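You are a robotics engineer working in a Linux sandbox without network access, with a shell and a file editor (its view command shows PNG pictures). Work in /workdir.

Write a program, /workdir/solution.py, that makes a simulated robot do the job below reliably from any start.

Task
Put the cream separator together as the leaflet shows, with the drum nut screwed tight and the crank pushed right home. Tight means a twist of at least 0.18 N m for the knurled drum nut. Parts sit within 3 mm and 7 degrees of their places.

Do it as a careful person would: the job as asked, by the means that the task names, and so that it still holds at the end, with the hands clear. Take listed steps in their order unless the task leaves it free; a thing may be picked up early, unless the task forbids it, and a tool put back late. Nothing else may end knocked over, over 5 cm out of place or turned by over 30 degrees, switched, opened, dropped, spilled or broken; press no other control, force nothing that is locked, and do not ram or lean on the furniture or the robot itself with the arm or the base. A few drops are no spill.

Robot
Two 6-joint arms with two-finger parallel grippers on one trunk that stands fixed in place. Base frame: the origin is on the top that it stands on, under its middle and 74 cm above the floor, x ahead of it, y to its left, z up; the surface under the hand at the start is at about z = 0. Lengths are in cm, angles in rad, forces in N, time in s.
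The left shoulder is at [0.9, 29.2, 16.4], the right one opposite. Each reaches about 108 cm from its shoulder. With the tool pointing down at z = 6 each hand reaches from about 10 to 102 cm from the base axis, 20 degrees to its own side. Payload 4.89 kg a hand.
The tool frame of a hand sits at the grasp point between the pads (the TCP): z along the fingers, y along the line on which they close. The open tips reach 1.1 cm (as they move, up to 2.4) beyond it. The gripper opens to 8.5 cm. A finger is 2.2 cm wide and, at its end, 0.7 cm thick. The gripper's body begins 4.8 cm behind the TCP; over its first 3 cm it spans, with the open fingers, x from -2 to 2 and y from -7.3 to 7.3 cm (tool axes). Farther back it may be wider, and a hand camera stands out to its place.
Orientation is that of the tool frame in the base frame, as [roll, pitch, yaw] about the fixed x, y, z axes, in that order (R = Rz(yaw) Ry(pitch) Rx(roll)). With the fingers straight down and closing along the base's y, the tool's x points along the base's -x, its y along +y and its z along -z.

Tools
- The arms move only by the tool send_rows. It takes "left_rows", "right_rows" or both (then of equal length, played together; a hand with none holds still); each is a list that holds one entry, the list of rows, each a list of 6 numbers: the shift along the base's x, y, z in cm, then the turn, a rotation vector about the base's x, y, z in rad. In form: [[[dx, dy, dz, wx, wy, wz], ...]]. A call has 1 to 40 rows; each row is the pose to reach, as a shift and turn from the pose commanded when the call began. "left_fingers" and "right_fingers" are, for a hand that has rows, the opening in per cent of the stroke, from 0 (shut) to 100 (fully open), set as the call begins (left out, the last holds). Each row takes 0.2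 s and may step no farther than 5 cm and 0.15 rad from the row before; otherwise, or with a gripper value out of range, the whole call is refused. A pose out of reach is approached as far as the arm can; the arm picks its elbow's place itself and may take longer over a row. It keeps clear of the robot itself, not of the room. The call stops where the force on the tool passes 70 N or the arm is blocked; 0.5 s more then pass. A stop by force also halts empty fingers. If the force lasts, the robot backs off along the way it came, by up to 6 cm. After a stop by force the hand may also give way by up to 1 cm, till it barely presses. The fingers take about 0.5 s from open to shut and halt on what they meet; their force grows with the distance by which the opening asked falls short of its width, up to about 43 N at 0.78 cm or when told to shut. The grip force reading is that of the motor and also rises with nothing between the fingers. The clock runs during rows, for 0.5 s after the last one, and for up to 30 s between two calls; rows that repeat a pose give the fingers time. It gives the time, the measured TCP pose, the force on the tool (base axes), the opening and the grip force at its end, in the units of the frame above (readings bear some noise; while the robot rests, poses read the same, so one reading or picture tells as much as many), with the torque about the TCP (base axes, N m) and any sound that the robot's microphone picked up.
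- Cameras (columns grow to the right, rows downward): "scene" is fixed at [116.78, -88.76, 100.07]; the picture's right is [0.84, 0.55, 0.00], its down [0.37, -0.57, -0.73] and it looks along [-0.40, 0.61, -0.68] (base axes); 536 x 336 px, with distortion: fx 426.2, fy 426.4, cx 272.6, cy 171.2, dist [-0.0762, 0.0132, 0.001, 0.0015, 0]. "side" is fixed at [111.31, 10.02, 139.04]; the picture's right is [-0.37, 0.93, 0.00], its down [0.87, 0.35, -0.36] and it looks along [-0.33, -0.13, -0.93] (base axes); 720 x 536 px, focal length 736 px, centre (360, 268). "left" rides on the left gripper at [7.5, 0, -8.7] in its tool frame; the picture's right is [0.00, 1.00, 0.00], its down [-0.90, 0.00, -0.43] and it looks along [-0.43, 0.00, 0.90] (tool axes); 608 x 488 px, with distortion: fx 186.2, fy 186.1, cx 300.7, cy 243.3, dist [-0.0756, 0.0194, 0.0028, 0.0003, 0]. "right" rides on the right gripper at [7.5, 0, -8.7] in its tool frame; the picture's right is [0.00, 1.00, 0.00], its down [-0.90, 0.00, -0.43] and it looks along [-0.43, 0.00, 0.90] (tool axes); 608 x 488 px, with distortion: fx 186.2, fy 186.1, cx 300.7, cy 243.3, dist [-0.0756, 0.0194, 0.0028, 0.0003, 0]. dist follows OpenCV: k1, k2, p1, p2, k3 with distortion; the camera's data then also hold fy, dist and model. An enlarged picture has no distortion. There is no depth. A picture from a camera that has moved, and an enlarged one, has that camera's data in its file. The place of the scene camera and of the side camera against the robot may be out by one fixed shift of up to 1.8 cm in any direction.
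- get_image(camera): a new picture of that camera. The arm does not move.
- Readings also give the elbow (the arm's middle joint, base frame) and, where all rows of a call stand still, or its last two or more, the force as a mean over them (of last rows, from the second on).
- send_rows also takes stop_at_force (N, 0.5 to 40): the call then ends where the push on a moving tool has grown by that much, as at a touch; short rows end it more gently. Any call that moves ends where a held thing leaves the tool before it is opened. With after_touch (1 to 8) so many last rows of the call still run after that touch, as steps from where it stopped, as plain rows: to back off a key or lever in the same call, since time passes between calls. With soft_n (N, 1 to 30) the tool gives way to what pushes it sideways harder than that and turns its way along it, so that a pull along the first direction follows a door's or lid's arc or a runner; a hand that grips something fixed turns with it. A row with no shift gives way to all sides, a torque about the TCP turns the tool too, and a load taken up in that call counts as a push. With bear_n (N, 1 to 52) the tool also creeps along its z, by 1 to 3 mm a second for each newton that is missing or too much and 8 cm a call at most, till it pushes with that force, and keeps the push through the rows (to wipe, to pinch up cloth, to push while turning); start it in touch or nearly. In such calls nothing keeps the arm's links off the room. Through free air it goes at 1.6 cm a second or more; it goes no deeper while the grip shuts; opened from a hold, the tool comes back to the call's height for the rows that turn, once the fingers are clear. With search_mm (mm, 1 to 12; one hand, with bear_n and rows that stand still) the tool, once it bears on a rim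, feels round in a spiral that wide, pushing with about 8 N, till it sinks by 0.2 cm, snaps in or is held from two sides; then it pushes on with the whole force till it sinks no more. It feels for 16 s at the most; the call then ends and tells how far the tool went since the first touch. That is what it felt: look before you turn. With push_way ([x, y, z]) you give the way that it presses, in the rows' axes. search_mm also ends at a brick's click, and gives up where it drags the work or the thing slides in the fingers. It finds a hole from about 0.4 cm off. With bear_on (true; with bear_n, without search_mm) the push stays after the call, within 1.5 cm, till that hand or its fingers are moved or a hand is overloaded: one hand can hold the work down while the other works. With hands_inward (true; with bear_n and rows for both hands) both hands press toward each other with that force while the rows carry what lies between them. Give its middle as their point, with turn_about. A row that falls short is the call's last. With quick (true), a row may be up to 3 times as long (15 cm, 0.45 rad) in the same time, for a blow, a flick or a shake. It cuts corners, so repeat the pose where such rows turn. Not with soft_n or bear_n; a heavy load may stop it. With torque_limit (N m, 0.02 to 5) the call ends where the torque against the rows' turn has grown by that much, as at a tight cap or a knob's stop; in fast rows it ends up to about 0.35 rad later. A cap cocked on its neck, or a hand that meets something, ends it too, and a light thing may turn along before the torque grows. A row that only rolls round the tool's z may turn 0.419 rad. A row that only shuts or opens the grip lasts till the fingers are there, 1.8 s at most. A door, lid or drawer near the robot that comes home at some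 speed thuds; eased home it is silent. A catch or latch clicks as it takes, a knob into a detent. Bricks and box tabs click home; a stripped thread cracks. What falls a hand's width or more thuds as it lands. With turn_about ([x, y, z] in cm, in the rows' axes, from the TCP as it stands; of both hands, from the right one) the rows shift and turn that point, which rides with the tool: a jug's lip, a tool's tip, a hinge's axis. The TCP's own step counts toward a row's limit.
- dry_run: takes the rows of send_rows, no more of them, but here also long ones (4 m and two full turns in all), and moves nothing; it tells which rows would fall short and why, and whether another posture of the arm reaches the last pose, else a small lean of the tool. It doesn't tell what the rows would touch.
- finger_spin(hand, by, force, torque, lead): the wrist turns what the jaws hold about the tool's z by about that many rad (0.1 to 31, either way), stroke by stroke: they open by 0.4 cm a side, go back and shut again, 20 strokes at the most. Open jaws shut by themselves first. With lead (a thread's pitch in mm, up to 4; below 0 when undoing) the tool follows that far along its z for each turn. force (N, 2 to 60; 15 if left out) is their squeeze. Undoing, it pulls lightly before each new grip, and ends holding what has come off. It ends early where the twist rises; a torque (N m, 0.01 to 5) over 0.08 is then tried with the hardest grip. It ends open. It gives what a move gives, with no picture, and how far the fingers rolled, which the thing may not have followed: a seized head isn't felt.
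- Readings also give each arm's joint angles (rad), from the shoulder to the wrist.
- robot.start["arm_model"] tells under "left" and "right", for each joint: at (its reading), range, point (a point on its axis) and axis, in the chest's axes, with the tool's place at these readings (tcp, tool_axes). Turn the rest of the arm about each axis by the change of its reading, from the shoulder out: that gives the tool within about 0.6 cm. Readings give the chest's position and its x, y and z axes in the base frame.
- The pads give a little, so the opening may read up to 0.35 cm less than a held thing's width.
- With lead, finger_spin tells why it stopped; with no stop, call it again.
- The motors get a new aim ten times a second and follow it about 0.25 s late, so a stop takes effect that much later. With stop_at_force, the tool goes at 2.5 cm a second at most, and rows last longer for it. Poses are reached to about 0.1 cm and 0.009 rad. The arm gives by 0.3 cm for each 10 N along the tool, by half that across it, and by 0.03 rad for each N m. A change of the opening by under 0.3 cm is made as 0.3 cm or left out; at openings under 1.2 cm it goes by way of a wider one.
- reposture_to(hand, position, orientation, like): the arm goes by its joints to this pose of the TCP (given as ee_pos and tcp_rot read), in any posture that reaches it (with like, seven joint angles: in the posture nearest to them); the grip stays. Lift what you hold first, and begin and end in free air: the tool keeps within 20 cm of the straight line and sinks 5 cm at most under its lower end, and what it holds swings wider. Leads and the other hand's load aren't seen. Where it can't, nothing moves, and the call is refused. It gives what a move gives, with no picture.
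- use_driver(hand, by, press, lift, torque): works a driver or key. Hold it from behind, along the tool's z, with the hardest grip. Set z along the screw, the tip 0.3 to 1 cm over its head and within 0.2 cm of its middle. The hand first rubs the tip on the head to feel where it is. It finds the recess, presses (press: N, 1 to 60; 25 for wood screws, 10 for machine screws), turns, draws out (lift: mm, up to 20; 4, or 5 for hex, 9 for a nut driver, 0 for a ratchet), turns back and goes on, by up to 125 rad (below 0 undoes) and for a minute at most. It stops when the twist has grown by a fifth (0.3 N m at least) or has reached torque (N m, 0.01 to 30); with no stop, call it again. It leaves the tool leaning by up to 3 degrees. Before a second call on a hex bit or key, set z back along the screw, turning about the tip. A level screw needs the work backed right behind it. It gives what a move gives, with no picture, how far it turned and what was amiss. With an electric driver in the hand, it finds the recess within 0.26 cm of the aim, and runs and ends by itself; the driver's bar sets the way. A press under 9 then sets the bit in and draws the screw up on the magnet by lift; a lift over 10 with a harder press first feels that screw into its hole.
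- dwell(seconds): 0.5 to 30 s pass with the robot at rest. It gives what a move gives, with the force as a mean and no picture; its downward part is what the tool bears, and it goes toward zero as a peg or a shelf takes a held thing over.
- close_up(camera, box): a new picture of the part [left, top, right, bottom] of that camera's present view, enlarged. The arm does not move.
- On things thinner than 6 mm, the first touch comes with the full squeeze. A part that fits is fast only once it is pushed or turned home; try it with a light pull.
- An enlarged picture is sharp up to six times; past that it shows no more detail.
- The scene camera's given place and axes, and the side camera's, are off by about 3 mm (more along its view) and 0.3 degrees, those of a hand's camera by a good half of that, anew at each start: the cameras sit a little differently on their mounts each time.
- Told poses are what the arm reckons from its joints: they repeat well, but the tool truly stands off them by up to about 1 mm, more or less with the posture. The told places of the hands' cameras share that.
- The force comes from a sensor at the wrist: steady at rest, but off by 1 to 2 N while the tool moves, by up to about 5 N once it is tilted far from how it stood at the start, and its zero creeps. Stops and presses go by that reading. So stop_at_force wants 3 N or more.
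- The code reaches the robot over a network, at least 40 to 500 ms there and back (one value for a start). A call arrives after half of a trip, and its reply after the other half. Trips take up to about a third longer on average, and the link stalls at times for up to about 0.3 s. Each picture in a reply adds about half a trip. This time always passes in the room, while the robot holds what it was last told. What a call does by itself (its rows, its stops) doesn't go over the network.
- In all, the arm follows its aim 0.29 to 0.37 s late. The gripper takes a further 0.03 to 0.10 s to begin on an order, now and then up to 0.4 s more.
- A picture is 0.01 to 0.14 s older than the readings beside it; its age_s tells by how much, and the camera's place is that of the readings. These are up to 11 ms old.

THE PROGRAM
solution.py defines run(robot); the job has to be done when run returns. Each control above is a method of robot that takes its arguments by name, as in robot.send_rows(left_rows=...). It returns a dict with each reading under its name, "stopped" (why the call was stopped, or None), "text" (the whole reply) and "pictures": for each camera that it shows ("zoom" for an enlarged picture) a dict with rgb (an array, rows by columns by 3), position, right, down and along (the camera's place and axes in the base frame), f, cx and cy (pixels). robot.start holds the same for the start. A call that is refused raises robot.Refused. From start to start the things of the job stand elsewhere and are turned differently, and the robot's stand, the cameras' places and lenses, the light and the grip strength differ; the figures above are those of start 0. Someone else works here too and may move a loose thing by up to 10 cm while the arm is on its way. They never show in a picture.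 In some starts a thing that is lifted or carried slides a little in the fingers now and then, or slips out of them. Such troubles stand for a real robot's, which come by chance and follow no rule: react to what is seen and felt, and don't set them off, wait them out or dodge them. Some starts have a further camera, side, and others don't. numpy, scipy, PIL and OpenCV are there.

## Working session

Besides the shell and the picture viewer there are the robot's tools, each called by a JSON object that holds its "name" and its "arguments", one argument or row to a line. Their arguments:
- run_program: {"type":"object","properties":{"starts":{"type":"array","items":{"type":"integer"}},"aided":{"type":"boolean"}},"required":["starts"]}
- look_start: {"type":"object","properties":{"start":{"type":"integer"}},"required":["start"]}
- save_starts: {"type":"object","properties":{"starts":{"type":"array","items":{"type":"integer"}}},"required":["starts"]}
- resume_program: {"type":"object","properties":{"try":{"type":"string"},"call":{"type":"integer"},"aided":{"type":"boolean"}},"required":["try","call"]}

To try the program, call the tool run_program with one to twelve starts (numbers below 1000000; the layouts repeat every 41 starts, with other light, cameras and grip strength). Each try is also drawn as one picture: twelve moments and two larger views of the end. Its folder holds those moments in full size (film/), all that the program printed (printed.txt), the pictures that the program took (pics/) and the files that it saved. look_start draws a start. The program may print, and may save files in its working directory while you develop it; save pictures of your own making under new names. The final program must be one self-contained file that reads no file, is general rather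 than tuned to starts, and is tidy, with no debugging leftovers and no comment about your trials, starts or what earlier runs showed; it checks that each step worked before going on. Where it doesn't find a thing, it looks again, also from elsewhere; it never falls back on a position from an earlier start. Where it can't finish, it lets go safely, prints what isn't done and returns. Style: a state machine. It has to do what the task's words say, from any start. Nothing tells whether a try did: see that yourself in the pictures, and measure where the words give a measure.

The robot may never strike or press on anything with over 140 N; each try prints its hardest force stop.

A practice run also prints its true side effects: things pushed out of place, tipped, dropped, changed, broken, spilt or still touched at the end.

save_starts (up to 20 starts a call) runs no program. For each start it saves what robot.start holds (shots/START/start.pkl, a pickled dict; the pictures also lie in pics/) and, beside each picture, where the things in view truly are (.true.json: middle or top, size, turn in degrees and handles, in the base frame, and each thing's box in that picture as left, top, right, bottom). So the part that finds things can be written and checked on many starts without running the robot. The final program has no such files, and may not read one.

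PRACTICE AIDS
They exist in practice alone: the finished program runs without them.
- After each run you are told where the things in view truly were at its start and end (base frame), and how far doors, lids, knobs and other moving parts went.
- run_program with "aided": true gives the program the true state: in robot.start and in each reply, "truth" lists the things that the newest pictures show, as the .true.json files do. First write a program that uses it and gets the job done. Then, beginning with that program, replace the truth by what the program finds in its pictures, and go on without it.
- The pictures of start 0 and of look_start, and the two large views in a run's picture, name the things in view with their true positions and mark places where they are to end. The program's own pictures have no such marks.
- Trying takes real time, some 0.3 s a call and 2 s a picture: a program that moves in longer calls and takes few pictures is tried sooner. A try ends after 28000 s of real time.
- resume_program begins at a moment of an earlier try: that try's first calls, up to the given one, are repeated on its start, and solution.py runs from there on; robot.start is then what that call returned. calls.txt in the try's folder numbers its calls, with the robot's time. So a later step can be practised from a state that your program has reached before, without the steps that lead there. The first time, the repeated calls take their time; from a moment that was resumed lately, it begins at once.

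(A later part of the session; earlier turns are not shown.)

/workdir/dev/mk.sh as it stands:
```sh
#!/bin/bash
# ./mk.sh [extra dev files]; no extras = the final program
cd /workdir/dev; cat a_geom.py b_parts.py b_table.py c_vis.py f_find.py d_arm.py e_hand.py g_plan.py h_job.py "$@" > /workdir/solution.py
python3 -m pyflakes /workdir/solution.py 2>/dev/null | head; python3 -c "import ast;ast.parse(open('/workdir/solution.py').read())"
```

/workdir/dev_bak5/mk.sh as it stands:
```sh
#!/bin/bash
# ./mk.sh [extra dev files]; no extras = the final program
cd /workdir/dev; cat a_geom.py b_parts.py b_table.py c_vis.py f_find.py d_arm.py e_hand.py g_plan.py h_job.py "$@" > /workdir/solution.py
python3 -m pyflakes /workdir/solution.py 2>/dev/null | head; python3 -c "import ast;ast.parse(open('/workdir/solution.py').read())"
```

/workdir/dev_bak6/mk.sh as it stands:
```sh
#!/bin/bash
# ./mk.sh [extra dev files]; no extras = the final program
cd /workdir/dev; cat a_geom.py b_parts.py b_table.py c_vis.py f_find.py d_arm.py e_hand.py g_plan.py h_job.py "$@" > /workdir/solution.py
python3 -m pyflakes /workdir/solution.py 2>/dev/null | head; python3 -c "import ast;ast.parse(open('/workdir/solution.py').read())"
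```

```bash
cd /workdir/dev; cat t_plan.py | head -70; (time python3 t_plan.py 0 13) 2>&1 | tail -50
```

```text
# offline planning test on surveyed layouts
import os; os.environ['OMP_NUM_THREADS']='1'; os.environ['OPENBLAS_NUM_THREADS']='1'
import sys; sys.path.insert(0,'/workdir/dev')
from ut import *
globals().update(G:=lib('a_geom.py','b_parts.py','b_table.py','c_vis.py','f_find.py','d_arm.py','e_hand.py','g_plan.py','h_job.py'))
import pickle,time
PARTS=list(dict.fromkeys(s.part for s in STEPS))
from multiprocessing import Pool
class Fake:
    class Refused(Exception): pass
    def __init__(s,n): s.start=pickle.load(open(f'/workdir/shots/{n%41}/start.pkl','rb'))
def put(h,P,j=None):
    j=h.arm.solve(P,j); L=h.link.last=dict(h.link.last)
    L[h.side+'_ee_pos']=P.p; L[h.side+'_tcp_rot']=Rotation.from_matrix(P.R).as_euler('xyz'); L[h.side+'_joint angles']=np.insert(j,2,0)
def make(n,f=None):
    J=Job(Fake(n)); PB={p.name:p for p in PARTS+FIXTURES+[stand]}
    th=[Thing(PB[nm],Pose(p,R),s) for nm,p,R,s in pickle.load(open(f or f'/workdir/surveys/{n}_found.pkl','rb'))]
    J.fixtures=[t for t in th if t.part in FIXTURES]; J.machine=[t for t in th if t.part is stand][0]; J.loose=[t for t in th if t.part in PARTS]
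    for t in J.fixtures+[J.machine]: t.pose.p[2]=0
    if not f: J.fixtures+=[Thing(pedestal,t.pose) for t in J.fixtures if t.part is tray]
    u=np.vstack([t.points[:,:2] for t in th if t.part is not tub]); J.bench=np.array([u.min(0)-[0,4],u.max(0)+[0,4]])
    for h in J.hands: put(h,J.parking(h))
    if not f:
        P={t.part:t for t in J.fixtures}; P[mat].pose.p[0]=P[tray].pose.p[0]+12.5; J.fixtures.append(Thing(tub,P[mat].pose.shifted([-24,23,0])))
        if n in (7,13): P[leaflet].pose.p[1]={7:6.9,13:8.4}[n]
    sp=J.space()
    for t in J.loose:
        lv=min((0,.8,1.7),key=lambda z:abs(z-t.pose.p[2]))
        if t.pose.tilt<.07: t.pose=Pose([*t.pose.p[:2],lv],swing(t.pose.axis,Z)@t.pose.R)
        else: t.pose=t.pose.shifted(-Z*sp.headroom(t.points))
    def travel(goal,opening=None,joints=None):
        legs=plan_route(J.space(),goal,opening,joints)
        if legs is None: J.log.append('NOROUTE'); 
        put(J.hand,goal,joints); return True
    J.travel=travel; J.log=[]
    return J
def job(n):
    J=make(n); out=[]; T0=time.time()
    for s in STEPS[:int(os.environ.get('K',0))]:
        J.machine.shape=J.machine.shape.joined(s.part.shape,s.seat); J.loose.remove([t for t in J.loose if t.part is s.part][0]); J.done+=1
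    while J.done<len(STEPS):
        t0=time.time(); J.log=[]; st=J.choose(); name=J.step.part.name[:7]
        if st is State.APPROACH:
            h,p,t=J.hand,J.plan,J.target; J.stand_off(p,t,3.5); J.loose.remove(t)
            h.held,h.hold=t,p.hold; put(h,p.tool.shifted(Z*2.5),p.joints); h.link.last[h.side+'_gripper_width']=p.grip.width
            st=J.carry(); q=J.plan
            s='%s:%s%.1f/%.0f'%(name,h.side[0],p.cost,np.degrees(lean_of(p.tool)))+('>%.0f'%np.degrees(lean_of(q.tool)) if st is State.AIM else '>DOWN')
            if st is State.SET_DOWN:
                sp=J.space(); t.pose=h.load; q=J.best_set_down()
                if q:
                    J.travel(q.tool.shifted(Z*2),joints=q.joints); t.pose=q.tool@h.hold; s+='%.0f/t%.0f@%d,%d'%(np.degrees(lean_of(q.tool)),np.degrees(t.pose.tilt),*t.middle[:2])
                    if t.part.period==0: t.pose=Pose([*t.pose.p[:2],J.space().floor(t.pose.p[None])[0]],swing(t.pose.axis,Z)@t.pose.R)
                    else: t.pose=t.pose.shifted(-Z*.15)
                    J.loose.append(t); J.tries+=1
                    if J.tries<4: h.held=None; out.append(s+''.join(J.log)); continue
            h.held=None
        else: s=name+':NONE'
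        if time.time()-t0>3: s+='(%.0fs)'%(time.time()-t0)
        if J.log or 'NONE' in s or 'DOWN' in s or '(' in s or (name!='seal' and (p.cost>1.5 or lean_of(p.tool)>.5)) or J.tries: out.append(s+''.join(J.log))
        J.machine.shape=J.machine.shape.joined(J.step.part.shape,J.step.seat); J.done+=1; J.tries=0
    print(n,'%.0fs'%(time.time()-T0),' '.join(out),flush=True)
if __name__=='__main__':
    ns=[int(a) for a in sys.argv[1:]] or [0,3,7,12,13,20,21,25,28,31,34,38]
    Pool(2).map(job,ns,1)
0 45s seal:l4.3/45>45(6s) cone di:l2.0/0>0 cone di:l1.8/0>0 cone di:r2.0/0>0(5s) steel s:l1.2/0>0(3s) float:l1.1/0>0(3s) crank:r7.4/34>55(4s)
13 151s seal:l4.1/45>45(7s) cone di:l2.0/0>0(29s) cone di:l2.2/12>0(15s) cone di:r2.0/0>0(6s) steel s:l6.8/0>0(5s) tank:l2.5/30>30(6s) crank:r18.8/1>DOWN0/t90@35,-9 crank:r11.2/45>DOWN48/t73@43,-30 crank:l2.7/43>30

real	2m31.727s
user	2m57.383s
sys	0m0.320s
```

```bash
cd /workdir/dev; cat h_job.py
```

```text
# --------------------------------------------------------------- the job

State = enum.Enum("State", "SURVEY CHOOSE APPROACH TIP DRAG GRIP CARRY SET_DOWN AIM INSERT TIGHTEN RELEASE PUSH_HOME "
                           "CHECK INSPECT HUNT SEARCH FIND_STAND FOLLOW_LEAFLET STEP_BACK POUR REVIEW FINISH END")

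SIDES = {"left": 1, "right": -1}
AREAS = {"left": np.array([(16, -3), (82, 58)]), "right": np.array([(16, -60), (82, 3)])}
SEEN = 0.33  # the share of a part's edges that a close look must confirm
TRIES = 24  # for each step
TIGHT = 0.22  # N m
THREAD = 1.5  # mm a turn
FIXTURE_ROUNDS = ((0.25, np.arange(-7.5, 8, 1.5)), (0.2, np.arange(-40, 41, 2)))
TIPPED = 0.15  # rad, of the seal on its pedestal


def raised(ring):
    """The level pose that a seal takes as its highest point is pinched, once it is tipped on its pedestal."""
    high = level(heading(-ring.axis)) * (ring.tilt > TIPPED)
    return upright(np.r_[(ring.p - 0.1 * high)[:2], 2.4], heading(high))


class Job:
    """The state machine. Each state is a method that gives the next state."""

    def __init__(self, robot):
        self.link = Link(robot)
        self.hands = [Hand(self.link, side) for side in ("right", "left")]
        self.hand, self.onlooker = self.hands[0], Onlooker(self.link)
        self.fixtures, self.loose = [], []
        self.machine = None  # the stand with what has been put on it
        self.bench = None  # two corners (x, y) of what is known to be bench
        self.done = 0  # steps of the leaflet
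        self.stages = []  # the machine's shape before each of them
        self.tries, self.searches, self.misses, self.pours = 0, 0, 0, 0
        self.shunned, self.dragged = [], []  # poses of the tool that failed, and directions in which the part was dragged
        self.target, self.plan = None, None
        self.spot = None  # where the part was last known to be
        self.stand_sought = False  # in this try
        self.brushed = False  # whether an upper arm may have pushed the leaflet aside since it was last seen
        self.tight = False
        self.shifted = []  # parts that have left their places again

    def run(self):
        state = State.SURVEY
        while state is not State.END:
            try:
                state = getattr(self, state.name.lower())()
            except self.link.robot.Refused as refusal:
                print("The robot refused a call:", refusal)
                state = State.END if state is State.FINISH else State.FINISH

    # ---- helpers

    @property
    def step(self):
        return STEPS[self.done]

    @property
    def way(self):
        """The direction from which the present part comes to its place."""
        return self.machine.pose.R @ self.step.way

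    @property
    def drop(self):
        """How far short of its place the held part is let go."""
        return self.step.drop + self.plan.grip.drop

    @property
    def known(self):
        return [thing for thing in [*self.fixtures, self.machine, *self.loose] if thing]

    def space(self, hand=None, without=None):
        """The room round a hand, with one thing left out."""
        hand = hand or self.hand
        other = self.hands[hand is self.hands[0]]
        return Space(hand, other.arm, other.joints if hand is self.hand else other.arm.solve(self.parking(other)),
                     [thing for thing in self.known if thing is not without])

    def travel(self, goal, opening=None, joints=None):
        """Takes the working hand to a pose by a clear way. Tells whether it got there."""
        hand, space = self.hand, self.space()
        legs = plan_route(space, goal, opening, joints)
        if legs is None:
            return False
        hand.move(*legs, step=3.0 if hand.held else 4.5, opening=opening)
        self.brushed |= space.arm_room(hand.joints)[1] > 0.8
        return np.linalg.norm(hand.pose.p - goal.p) < 1 and np.linalg.norm(rotvec_of(goal.R @ hand.pose.R.T)) < 0.1

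    def parking(self, hand):
        return pointing_down((29, 29 * SIDES[hand.side], 60))

    def use(self, hand):
        """Parks the working hand, if it is another, and works with this one from now on."""
        if hand is not self.hand:
            self.travel(self.parking(self.hand))
            self.hand = hand

    def overlook(self, shift=(0, 0)):
        """Pictures of the working hand's half of the bench, from two places."""
        hand, side, sights = self.hand, SIDES[self.hand.side], []
        for x, y, middle in ((57, 32, 30), (53, 9, 13)):
            places = [pointing_down((x + shift[0] - back, (y + shift[1] - back) * side, 42)) for back in (0, 3, 6, 9)]
            postures = [self.space().posture(place, []) or (None, np.inf) for place in places]
            if self.travel(places[np.argmin([max(cost, 0.3) for _, cost in postures])], 8.5):
                sights.append([hand.look([[x + a, middle * side + y + b, 0] for a in (-15.5, 15.5) for b in (-18, 18)], 0)
                               for x in (33.5, 64) for y in (-17.5, 17.5)])
        return sights

    def look_round(self, points, height):
        """Pictures of these points from three sides, with the hand as little over this height as there is room for."""
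        middle, views = (points.min(axis=0) + points.max(axis=0)) / 2 * [1, 1, 0], []
        if not self.hand.held:
            self.use(min(self.hands, key=lambda hand: abs(np.linalg.norm(middle - hand.arm.points[0]) - 50) - 25 * (hand is self.hand)))
        hand, space = self.hand, self.space()
        body = np.vstack([gripper(8.5).points[::7], *([hand.hold(hand.held.shape.hull)] if hand.held else [])])
        inward = unit((hand.arm.points[0] - middle) * [1, 1, 0])
        for side in np.array([-2, 0, 2]) * np.sign(-wrap(hand.pose.yaw - np.pi) + 1e-6):
            for back, rise, more in itertools.product((0, 8, -8, 16), (0, 4, 9, 15), (0, -0.5, 0.5)):
                place = pointing_down(middle + back * inward + Z * (height + rise), side + more)
                posture = space.room(place(body)) > 1.5 and space.posture(place, [])
                if posture and self.travel(place, None if hand.held else 8.5, posture[0]):
                    views.append(hand.look(points))
                    break
        return views

    def find_leaflet(self, shift=(0, 0)):
        """Looks down on the leaflet's easel, which stands close to both upper arms."""
        if self.travel(pointing_down((33 + shift[0], (8 + shift[1]) * SIDES[self.hand.side], 52)), 8.5):
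            view = TopView([self.hand.look([(x, y, 0) for x in (0, 45) for y in (-32, 48)], 0)])
            return find([leaflet], [([view], np.array([(18, -20), (48, 30)]))], (), FIXTURE_ROUNDS)
        return []

    def onlook(self, point, *others):
        """What the scene camera shows round a point near the machine. others are shapes and poses that may hide it."""
        return self.onlooker.look(point, self.machine, [blind for hand in self.hands for blind in hand.blinds], others)

    def calibrate_camera(self, hand):
        """Looks at the bare stand from all round to learn how a hand's camera sits. Tells whether the stand shows."""
        self.use(hand)
        views = []
        for height, yaw in ((27, -2), (15, -2), (15, 0), (27, 0), (27, 2), (15, 2)):
            if self.travel(pointing_down(self.machine.pose.p + Z * height, yaw), 8.5):
                views.append(hand.look(self.machine.points, 0.5))
        self.machine.pose, hand.correction = calibrate(STAND, self.machine.pose, views)
        return fit_shape(STAND, self.machine.pose, views, np.zeros(6)).support > SEEN * 0.7

    def missing(self):
        """The parts that are still to be put on and whose places aren't known."""
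        wanted = [step.part for step in STEPS[self.done:]]
        for thing in self.loose:
            if thing.part in wanted:
                wanted.remove(thing.part)
        return wanted

    def retry(self, why, state=State.CHOOSE):
        """Begins the step anew with empty fingers."""
        print(f"{self.step.part.name}: {why}")
        self.hand.held, self.tries, self.stand_sought = None, self.tries + 1, False
        return state if self.tries < TRIES else State.FINISH

    def mislaid(self, why, spot):
        """Begins the step anew with a look round the spot where the part was; from near its place it may have slid home."""
        self.spot = spot
        near = np.linalg.norm((spot - self.machine.pose(self.step.seat.p))[:2]) < 6
        return self.retry(why, State.INSPECT if near else State.HUNT)

    def holds(self):
        """Whether the fingers still stand as wide as the part."""
        hand, grip = self.hand, self.plan.grip
        if hand.slipped:
            hand.slipped = False
            hand.fingers(grip.ask)
        return abs(hand.opening - grip.width) < 0.3

    def lost(self, in_the_air=True):
        """What to do when the fingers no longer hold the part as they took it."""
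        hand = self.hand
        if in_the_air and hand.opening > self.plan.grip.ask + 0.15:
            return State.SET_DOWN
        spot = hand.load(self.step.part.shape.middle)
        self.let_go(4)
        return self.mislaid("it has left the fingers", spot)

    def follow_machine(self, views, *others):
        """Fits the machine's pose to pictures in which others may hide it. Tells whether they leave no need to seek it."""
        fit = fit_shape(self.machine.shape, self.machine.pose, views, (0.25, 0.25, 0.03, 0, 0, 0.01), others)
        if fit.support > SEEN * 0.7:
            self.machine.pose = fit.pose
        return fit.support > SEEN * 0.7 or fit.count < 60 or self.stand_sought

    def engaged(self, thing):
        """Whether a thing has got hold of its place on the machine, or is just about to."""
        step, pose = self.step, self.machine.pose.inv() @ thing.pose
        out = (pose.p - step.seat.p) @ step.way
        return (out < step.mouth - 0.1 and np.linalg.norm(pose.p - step.seat.p - out * step.way) < 0.5
                and pose.tilt < 0.25 and (not thing.part.period or abs(wrap(pose.yaw - step.seat.yaw)) < 0.3))

    def handling(self, thing):
        """A search for the ways to bring this thing to its place; the working hand's space comes first in it."""
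        spaces = [self.space(hand, thing) for hand in sorted(self.hands, key=lambda hand: hand is not self.hand)]
        return Handling(spaces, self.step, self.machine.pose, thing.pose.R, free_spots(spaces[0], thing, self.bench))

    def best_grasp(self, thing, hands=1, grips=None):
        """The best way to take a thing with the working hand, or with either of two; its cost is that of the whole way."""
        sunk = thing.sunk(self.fixtures, 0.2)
        thing.pose = thing.pose.shifted(Z * sunk * (0 < sunk < 0.45))
        search, grips = self.handling(thing), grips or thing.part.grips
        if self.on_pedestal(thing):
            thing, grips = Thing(seal, raised(thing.pose)), RAISED_WALL if thing.pose.tilt > TIPPED else grips
        for rank, space in enumerate(search.spaces[:hands]):
            search.take(space, thing, grips, 0.5 * rank, shunned=self.shunned)
        plan = search.solve()
        if plan:
            plan.cost = search.cost
        return plan

    def best_set_down(self):
        """Where to put the held thing down so that the next grasp gets further; else, where to put it down at all."""
        hand, grip = self.hand, self.plan.grip
        search, shape = self.handling(Thing(self.step.part, hand.load)), self.step.part.shape
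        search.put(search.spaces[0], grip, hand.hold)
        poses = [resting(shape, turn(Z * yaw) @ DOWN @ hand.hold.R, 1.0) for yaw in np.arange(8) * FULL / 8]
        poses = [pose.shifted(spot - pose(shape.middle) * [1, 1, 0]) for pose in poses for spot, _ in search.spots]
        return search.solve() or search.aside or plan_release(search.spaces[0], grip, hand.hold, poses, 3 * Z, hand.joints)

    def on_pedestal(self, thing):
        return thing.part is seal and any(fixture.part is pedestal and np.linalg.norm(thing.middle - fixture.middle) < 1.6
                                          for fixture in self.fixtures)

    def measure(self, thing):
        """Looks closely at a thing under the hand and notes its pose. Tells whether it is there."""
        hand, space = self.hand, self.space(without=thing)
        others = beside(thing, self.known)
        views, spin = [hand.look(thing.points, 1.2)], 0.1 * bool(thing.part.period)
        fit = fit_anew(thing.shape, thing.pose, views, (0.5, 0.5, 0.1, 0.1, 0.1, spin), others, thing.pose.R)
        if fit.count < 60:
            fit = Fit(thing.pose)
        elif fit.support < SEEN * 0.7:
            return False
        levels = [*space.floor(fit.pose(thing.shape.hull)), 1.7 if thing.part in (seal, disc, brass_cone) else 0.0]
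        rest = min(levels, key=lambda height: abs(height - fit.pose.p[2]))
        if max(fit.pose.tilt, thing.pose.tilt * self.on_pedestal(thing)) < 0.2 and abs(rest - fit.pose.p[2]) < 0.4:
            flat = Pose(fit.pose.p + views[0].rays(views[0].project(fit.pose.p)) * (rest - fit.pose.p[2])
                        / views[0].rays(views[0].project(fit.pose.p))[2], swing(fit.pose.axis, Z) @ fit.pose.R)
            level_fit = fit_shape(thing.shape, flat, views, (0.2, 0.2, 0.02, 0, 0, spin), others)
            if level_fit.support > max(fit.support - 0.07, SEEN):
                thing.pose = level_fit.pose
                return True
        for yaw in (1.2, -1.2, 0.6, -0.6):
            aside = hand.pose.turned(turn(Z * yaw), thing.middle)
            joints = hand.arm.solve(aside, hand.joints)
            if joints is not None and self.travel(aside, joints=joints):
                views.append(hand.look(fit.pose(thing.shape.hull), 1.0))
                break
        fit = max((fit_anew(thing.shape, pose, views, (0.4, 0.4, 0.4, 0.1, 0.1, spin), others, pose.R)
                   for pose in (fit.pose, Pose(fit.pose.p, thing.pose.R))), key=lambda fit: fit.support)
        thing.pose = fit.pose
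        return fit.support > SEEN

    def recheck(self, sights):
        """Follows the known loose things that have been shifted a little, and forgets those that are gone."""
        for thing in list(self.loose):
            views = [view for view in itertools.chain(*sights) if view.shows(view.project(thing.pose(thing.shape.hull))).all()]
            fit = fit_shape(thing.shape, thing.pose, views, (0.03, 0.03, 0.03, 0.01, 0.01, 0.01), beside(thing, self.known), (0.07,))
            if fit.count > 60 and fit.support < SEEN * 0.8:
                if settle(thing, views, self.known, WIDE[:4]).support < SEEN * 1.2:
                    self.loose.remove(thing)

    def gather(self, part, sights, area):
        """Looks for a part in an area, however it lies, and makes sure of it from close by. Tells whether it is there."""
        found = locate(part, sights, area, self.known)[:3] if sights else []
        for thing in found:
            if thing.support > SEEN * 0.6:
< truncated lines 276-508 >
...art right before its place."""
        hand, step, machine = self.hand, self.step, self.machine
        top = machine.points[np.linalg.norm(machine.points - hand.load.p, axis=1) < 16]
        if not self.follow_machine([hand.look(top, 0.5)], (hand.held.shape, hand.load)):
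            return State.FIND_STAND
        seen = self.see_load(self.onlook(hand.load.p - 2 * self.way, (hand.held.shape, hand.load)))
        if not self.holds() or not seen:
            return self.lost()
        seat = machine.pose @ step.seat.shifted(step.way * self.drop)
        spin = heading(seat.R.T @ hand.load.R[:, 0])
        spin -= wrap(spin, step.part.period) if step.part.period else 0.0
        goal = seat @ Pose(R=turn(Z * spin)) @ hand.hold.inv()
        if np.linalg.norm(rotvec_of(goal.R @ self.plan.tool.R.T)) > 0.15:
            return State.CARRY
        self.plan.tool = goal
        return State.INSERT

    def short(self):
        """How far the held part is from where it is to be let go."""
        return float((self.hand.load.p - (self.plan.tool @ self.hand.hold).p) @ self.way)

    def insert(self):
        """Lowers the part by feel, and presses it home."""
        hand, step, way = self.hand, self.step, self.way
        goal = self.plan.tool.shifted(-way * 0.25)
        hand.creep(goal, way, [step.mouth - self.drop + 0.25])
        if not self.holds():
            return self.lost(in_the_air=False)
        if step.part is drum and 0.3 < self.short() < 1.2:
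            self.turn_onto_spindle()
        elif self.short() > 0.3:
            hand.bear(-way, 8, search_mm=3)
            if self.short() > 0.3 and self.holds():
                hand.creep(goal.shifted(hand.pose.p - goal.p - way * ((hand.pose.p - goal.p) @ way)), way, force=6.0)
            elif step.part is crank:
                hand.move(hand.pose.shifted(-way * self.short()), step=0.4)
        if not self.holds():
            return self.lost(in_the_air=False)
        if self.short() > 0.3:
            hand.move(hand.pose.shifted(way * (step.travel - self.drop - self.short())), step=1.5)
            if not self.holds():
                return self.lost(in_the_air=False)
            self.misses += 1
            print(f"{step.part.name}: it doesn't go on")
            return State.AIM if self.misses < 3 else State.SET_DOWN
        if step.press:
            hand.bear(-way, step.press)
        return State.TIGHTEN if step.part is nut else State.RELEASE

    def turn_onto_spindle(self):
        """Turns the drum bottom under a light push till its square socket drops onto the spindle."""
        hand = self.hand
        for _ in range(6):
            start = hand.pose
            hand.play([start.turned(turn(-Z * 0.04 * (i + 1))) for i in range(8)], bear_n=5, torque_limit=0.1)
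            if self.short() < 0.65 or not self.holds():
                break
        hand.move(hand.pose.turned(turn(Z * 0.05)))
        hand.bear(-Z, 8)

    def resists(self):
        """Turns the nut on slowly, in the hardest grip. Tells whether it resists as a tight one does."""
        hand = self.hand
        hand.move(hand.pose.turned(turn(Z * max(hand.joints[5] + 1 - hand.arm.high[5], 0))))
        hand.fingers(0.0)
        stopped = hand.play([hand.pose.turned(turn(-Z * 0.02 * (i + 1))) for i in range(40)], torque_limit=TIGHT)
        return "torque" in (stopped or "")

    def tighten(self):
        """Starts the nut on its thread, takes it at its full depth, and spins it down till it is tight.

        A nut that lies the wrong way up slides down its thread and never gets tight.
        """
        hand, start, thing = self.hand, self.hand.pose, self.hand.held
        hand.play([start.turned(turn(-Z * 0.14 * (i + 1))) for i in range(27)], bear_n=5, torque_limit=0.15)
        thing.pose = hand.load
        high = max(thing.pose.p[2] - self.machine.pose(self.step.seat.p)[2], 0)
        above = hand.pose(Z * tip_reach(hand.opening))[2] - thing.pose.p[2] - 0.25
        if above > 0.1:
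            hand.fingers(self.plan.grip.open)
            hand.move(hand.pose.shifted(-Z * above), step=0.5)
        for _ in range(int(high * 10 / THREAD * FULL / 14 + 1.8)):
            reply = self.link.call("finger_spin", hand=hand.side, by=14, force=25, torque=TIGHT + 0.08, lead=THREAD)
            self.tight = "torque asked" in reply["text"] or self.resists()
            if self.tight:
                break
        self.let_go(3)
        if self.tight:
            return State.CHECK
        self.tries += 5
        if high > 0.25:
            return self.retry("it doesn't get tight", State.INSPECT)
        thing.pose = thing.pose.turned(turn(X * np.pi), thing.middle)
        self.loose.append(thing)
        return self.retry("it lies the wrong way up")

    def release(self):
        """Lets go of the part. The fingers rise over the machine's top, or come out from under the crank's hub."""
        hand, out = self.hand, self.plan.grip.way_out(self.hand.pose)
        if self.step.part is crank:
            self.let_go(4, 2 * unit(out * [1, 1, 0]) * (out[2] < 0.72))
            return State.PUSH_HOME
        top = max(self.machine.top, Thing(self.step.part, hand.load).top)
        self.let_go(max(5, (top + 1 - hand.pose(Z * tip_reach(0.0))[2]) * (out[2] > 0.9)))
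        return State.CHECK

    def push_home(self):
        """Pushes the crank onto its shaft with the shut fingers, and eases them off again."""
        way, seat, back = self.way, self.machine.pose @ self.step.seat, self.step.mouth + 0.6
        plans = filter(None, [plan_push(self.space(hand), seat(X * 2.4), way, back) for hand in self.hands])
        plan = min(plans, key=lambda plan: plan.cost + 1.5 * (plan.hand is not self.hand), default=None)
        if plan:
            self.loose.append(Thing(crank, seat.shifted(way * self.step.drop)))
            self.use(plan.hand)
            arrived = self.travel(plan.tool.shifted(way * back), 0.0, plan.joints)
            self.loose.pop()
            if arrived:
                hand = self.hand
                hand.creep(plan.tool.shifted(-way * 0.4), way, [self.step.drop + 0.4])
                hand.bear(-way, 10)
                hand.play([hand.pose.shifted(way * out) for out in (0.05, 0.1, 0.15, 0.2, 0.3, 0.4, 0.6, 1, 1.5, 2, 2.5, 2.5)])
        return State.CHECK

    def sits(self, views):
        """Whether the pictures show the part in its place, rather than short of it, or what it would hide there."""
        step, machine = self.step, self.machine
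        free = np.r_[0.08 + 0.15 * step.way, 0.03, 0.03, 0.05 * bool(step.part.period)]
        seat, others = machine.pose @ step.seat, [(machine.shape, machine.pose)]
        fits = [fit_shape(step.part.shape, seat.shifted(self.way * out), views, free, others, frame=machine.pose.R)
                for out in (0, 0.5, 1.0)]
        fit = max(fits, key=lambda fit: fit.support + 0.02 * (fit is fits[0]))
        bare, covered = (fit_shape(machine.shape, machine.pose, views, np.zeros(6), others, (0.06,))
                         for others in ([], [(step.part.shape, fit.pose)]))
        hidden = (bare.support * bare.count - covered.support * covered.count) / max(bare.count - covered.count, 30)
        return (fit.support > max(SEEN * 0.8, hidden) and np.linalg.norm(fit.pose.p - seat.p) < 0.28
                and np.linalg.norm(rotvec_of(fit.pose.R @ seat.R.T)) < 0.1 and (self.tight or step.part is not nut))

    def next_step(self):
        self.stages.append(self.machine.shape)
        self.machine.shape = self.machine.shape.joined(self.step.part.shape, self.step.seat)
        self.done, self.tries, self.misses, self.shunned, self.dragged = self.done + 1, 0, 0, [], []
        self.stand_sought = False
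        return State.CHOOSE if self.done < len(STEPS) else State.REVIEW

    def check(self):
        """Looks whether the part that was just let go sits in its place."""
        shape, seat = self.step.part.shape, self.machine.pose @ self.step.seat
        views = [self.hand.look(seat(shape.hull), 2.5 if self.step.part is crank else 1.2)]
        found = self.follow_machine(views, (shape, seat))
        return self.next_step() if found and self.sits(views + self.onlook(seat.p, (shape, seat))) else State.INSPECT

    def inspect(self):
        """Looks from several sides whether the part is on the machine, in its place or on its way there."""
        step, machine = self.step, self.machine
        seat = machine.pose @ step.seat
        outline = np.vstack([seat.shifted(self.way * out)(step.part.shape.hull) for out in (0, step.travel)])
        views = self.look_round(outline, max(machine.top, outline[:, 2].max()) + 5)
        if not self.follow_machine(views, (step.part.shape, seat)):
            return State.FIND_STAND
        seat = machine.pose @ step.seat
        views += self.onlook(seat.p, (step.part.shape, seat))
        if self.sits(views):
            return self.next_step()
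        things = [settle(Thing(step.part, seat.shifted(self.way * out)), views, self.known, WIDE[1:])
                  for out in np.arange(0.3, step.travel, 0.6)]
        thing = max(things, key=lambda thing: thing.support * ((thing.pose.p - seat.p) @ self.way > -0.2))
        if thing.support > SEEN * 1.3 and (thing.pose.p - seat.p) @ self.way > -0.2:
            self.loose.append(thing)
            return self.retry("it doesn't sit in its place")
        self.spot = seat.p
        return self.retry("it isn't in its place", State.HUNT if step.part in self.missing() else State.CHOOSE)

    def hunt(self):
        """Looks round the spot where the part was last known to be, for it and for what it may have knocked aside."""
        part, area = self.step.part, self.spot[:2] + 13 * AROUND
        under = np.vstack([thing.points for thing in self.known if thing.part is not leaflet])
        top = under[np.linalg.norm(under[:, :2] - self.spot[:2], axis=1) < 13, 2].max(initial=0)
        corners = np.array([(x, y, z) for x in area[:, 0] for y in area[:, 1] for z in (0, 0.5 * top)])
        sights = [[view] for view in self.look_round(corners, max(top + 12, 26))]
        before = self.missing()
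        self.recheck(sights)
        for other in [part] + [other for other in set(self.missing()) if self.missing().count(other) > before.count(other)]:
            self.gather(other, sights, area)
        return State.CHOOSE

    def search(self):
        """Looks over the whole bench for the part, each time from other places."""
        shift = ((0, 0), (-7, -6), (6, 5), (7, -7), (-6, 6))[self.searches % 5]
        self.searches += 1
        for hand in sorted(self.hands, key=lambda hand: hand is not self.hand):
            self.use(hand)
            sights = self.overlook(shift)
            self.recheck(sights)
            if self.gather(self.step.part, sights, AREAS[hand.side]):
                return State.CHOOSE
        self.tries += 4
        return self.retry("not found", State.INSPECT)

    def find_stand(self):
        """Looks for the machine round its old place, where it doesn't show."""
        machine, area = self.machine, self.machine.pose.p[:2] + 12 * AROUND
        corners = np.array([(x, y, 0) for x in area[:, 0] for y in area[:, 1]])
        views = self.look_round(corners, machine.top + 16)
        tops = [TopView([view], machine.top / 2, area + 12 * AROUND) for view in views]
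        axes = [turn(Z * yaw) @ machine.pose.R for yaw in np.arange(-0.7, 0.71, 0.07)]
        poses = scan(Part("machine", machine.shape, period=FULL), tops, area, axes, (0.0,)) if views else []
        fits = [fit_shape(machine.shape, pose, views, (0.4, 0.4, 0.02, 0, 0, 0.05), blurs=WIDE) for pose in [machine.pose, *poses]]
        machine.pose = max(fits, key=lambda fit: fit.support).pose
        self.stand_sought = True
        return State.INSPECT if not self.hand.held else State.CARRY if self.holds() else self.lost()

    def follow_leaflet(self):
        """Looks where the leaflet stands now."""
        for thing, found in zip([thing for thing in self.fixtures if thing.part is leaflet], self.find_leaflet()):
            if np.linalg.norm(found.middle - thing.middle) < 8:
                thing.pose = found.pose
        self.brushed = False
        return State.CHOOSE

    def step_back(self):
        """Takes the chamber off again, where the float lies in it so that no finger fits beside it."""
        self.loose.remove(self.target)
        self.done, self.pours, self.machine.shape = self.done - 1, self.pours + 1, self.stages.pop()
        self.target = Thing(chamber, self.machine.pose @ self.step.seat)
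        self.loose.append(self.target)
        self.plan = self.best_grasp(self.target, 2, [TO_POUR])
        if self.plan is None:
            return State.CHOOSE
        self.use(self.plan.hand)
        return State.GRIP

    def pour(self):
        """Rolls the held chamber over, low over a free spot, and back again."""
        hand, space = self.hand, self.space()
        plan = plan_pour(space, hand.hold, free_spots(space, Thing(chamber, hand.load), self.bench))
        if plan and self.travel(plan.tool, joints=plan.joints):
            rolls = [plan.tool @ Pose(R=turn(Z * angle)) for angle in np.linspace(0, -np.copysign(2.8, plan.joints[5]), 13)]
            hand.move(rolls[1:])
            self.link.call("dwell", seconds=1.0)
            hand.move([pose.shifted(Z * 4) for pose in rolls[::-1]])
        return State.CARRY if self.holds() else self.lost()

    def review(self):
        """Looks from three sides whether the parts that still show have kept their places."""
        views = self.look_round(self.machine.points, self.machine.top + 6)
        self.follow_machine(views)
        placed = {step.part: (step.part.shape, self.machine.pose @ step.seat) for step in STEPS}
        placed[stand] = STAND, self.machine.pose
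        for part in (steel_spout, cream_spout, tank, stopper, crank):
            (shape, seat), others = placed[part], [placed[other] for other in placed if other is not part]
            fit = fit_shape(shape, seat, views, (0.05, 0.05, 0.05, 0.01, 0.01, 0.05 * bool(part.period)), others)
            turned = np.linalg.norm(rotvec_of(fit.pose.R @ seat.R.T))
            if fit.count > 60 and (fit.support < SEEN * 0.6 or np.linalg.norm(fit.pose.p - seat.p) > 0.3 or turned > 0.12):
                self.shifted.append(part.name)
        return State.FINISH

    def finish(self):
        """Lets go of what is held, takes the hands away and tells what isn't done."""
        hand = self.hand
        if hand.held:
            lowest = hand.load(hand.held.shape.hull)[:, 2].min()
            hand.creep(hand.pose.shifted(-Z * lowest), Z, force=3.0)
            self.let_go(6)
        self.travel(self.parking(hand))
        left = self.shifted + [step.part.name for step in STEPS[self.done:]]
        print("Not in place: " + ", ".join(left) if left else "The separator is put together.")
        return State.END


def run(robot):
    Job(robot).run()
```

```bash
cd /workdir/dev; ./mk.sh z_dev.py; wc /workdir/solution.py
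```

```text
  2559  16431 136519 /workdir/solution.py
```

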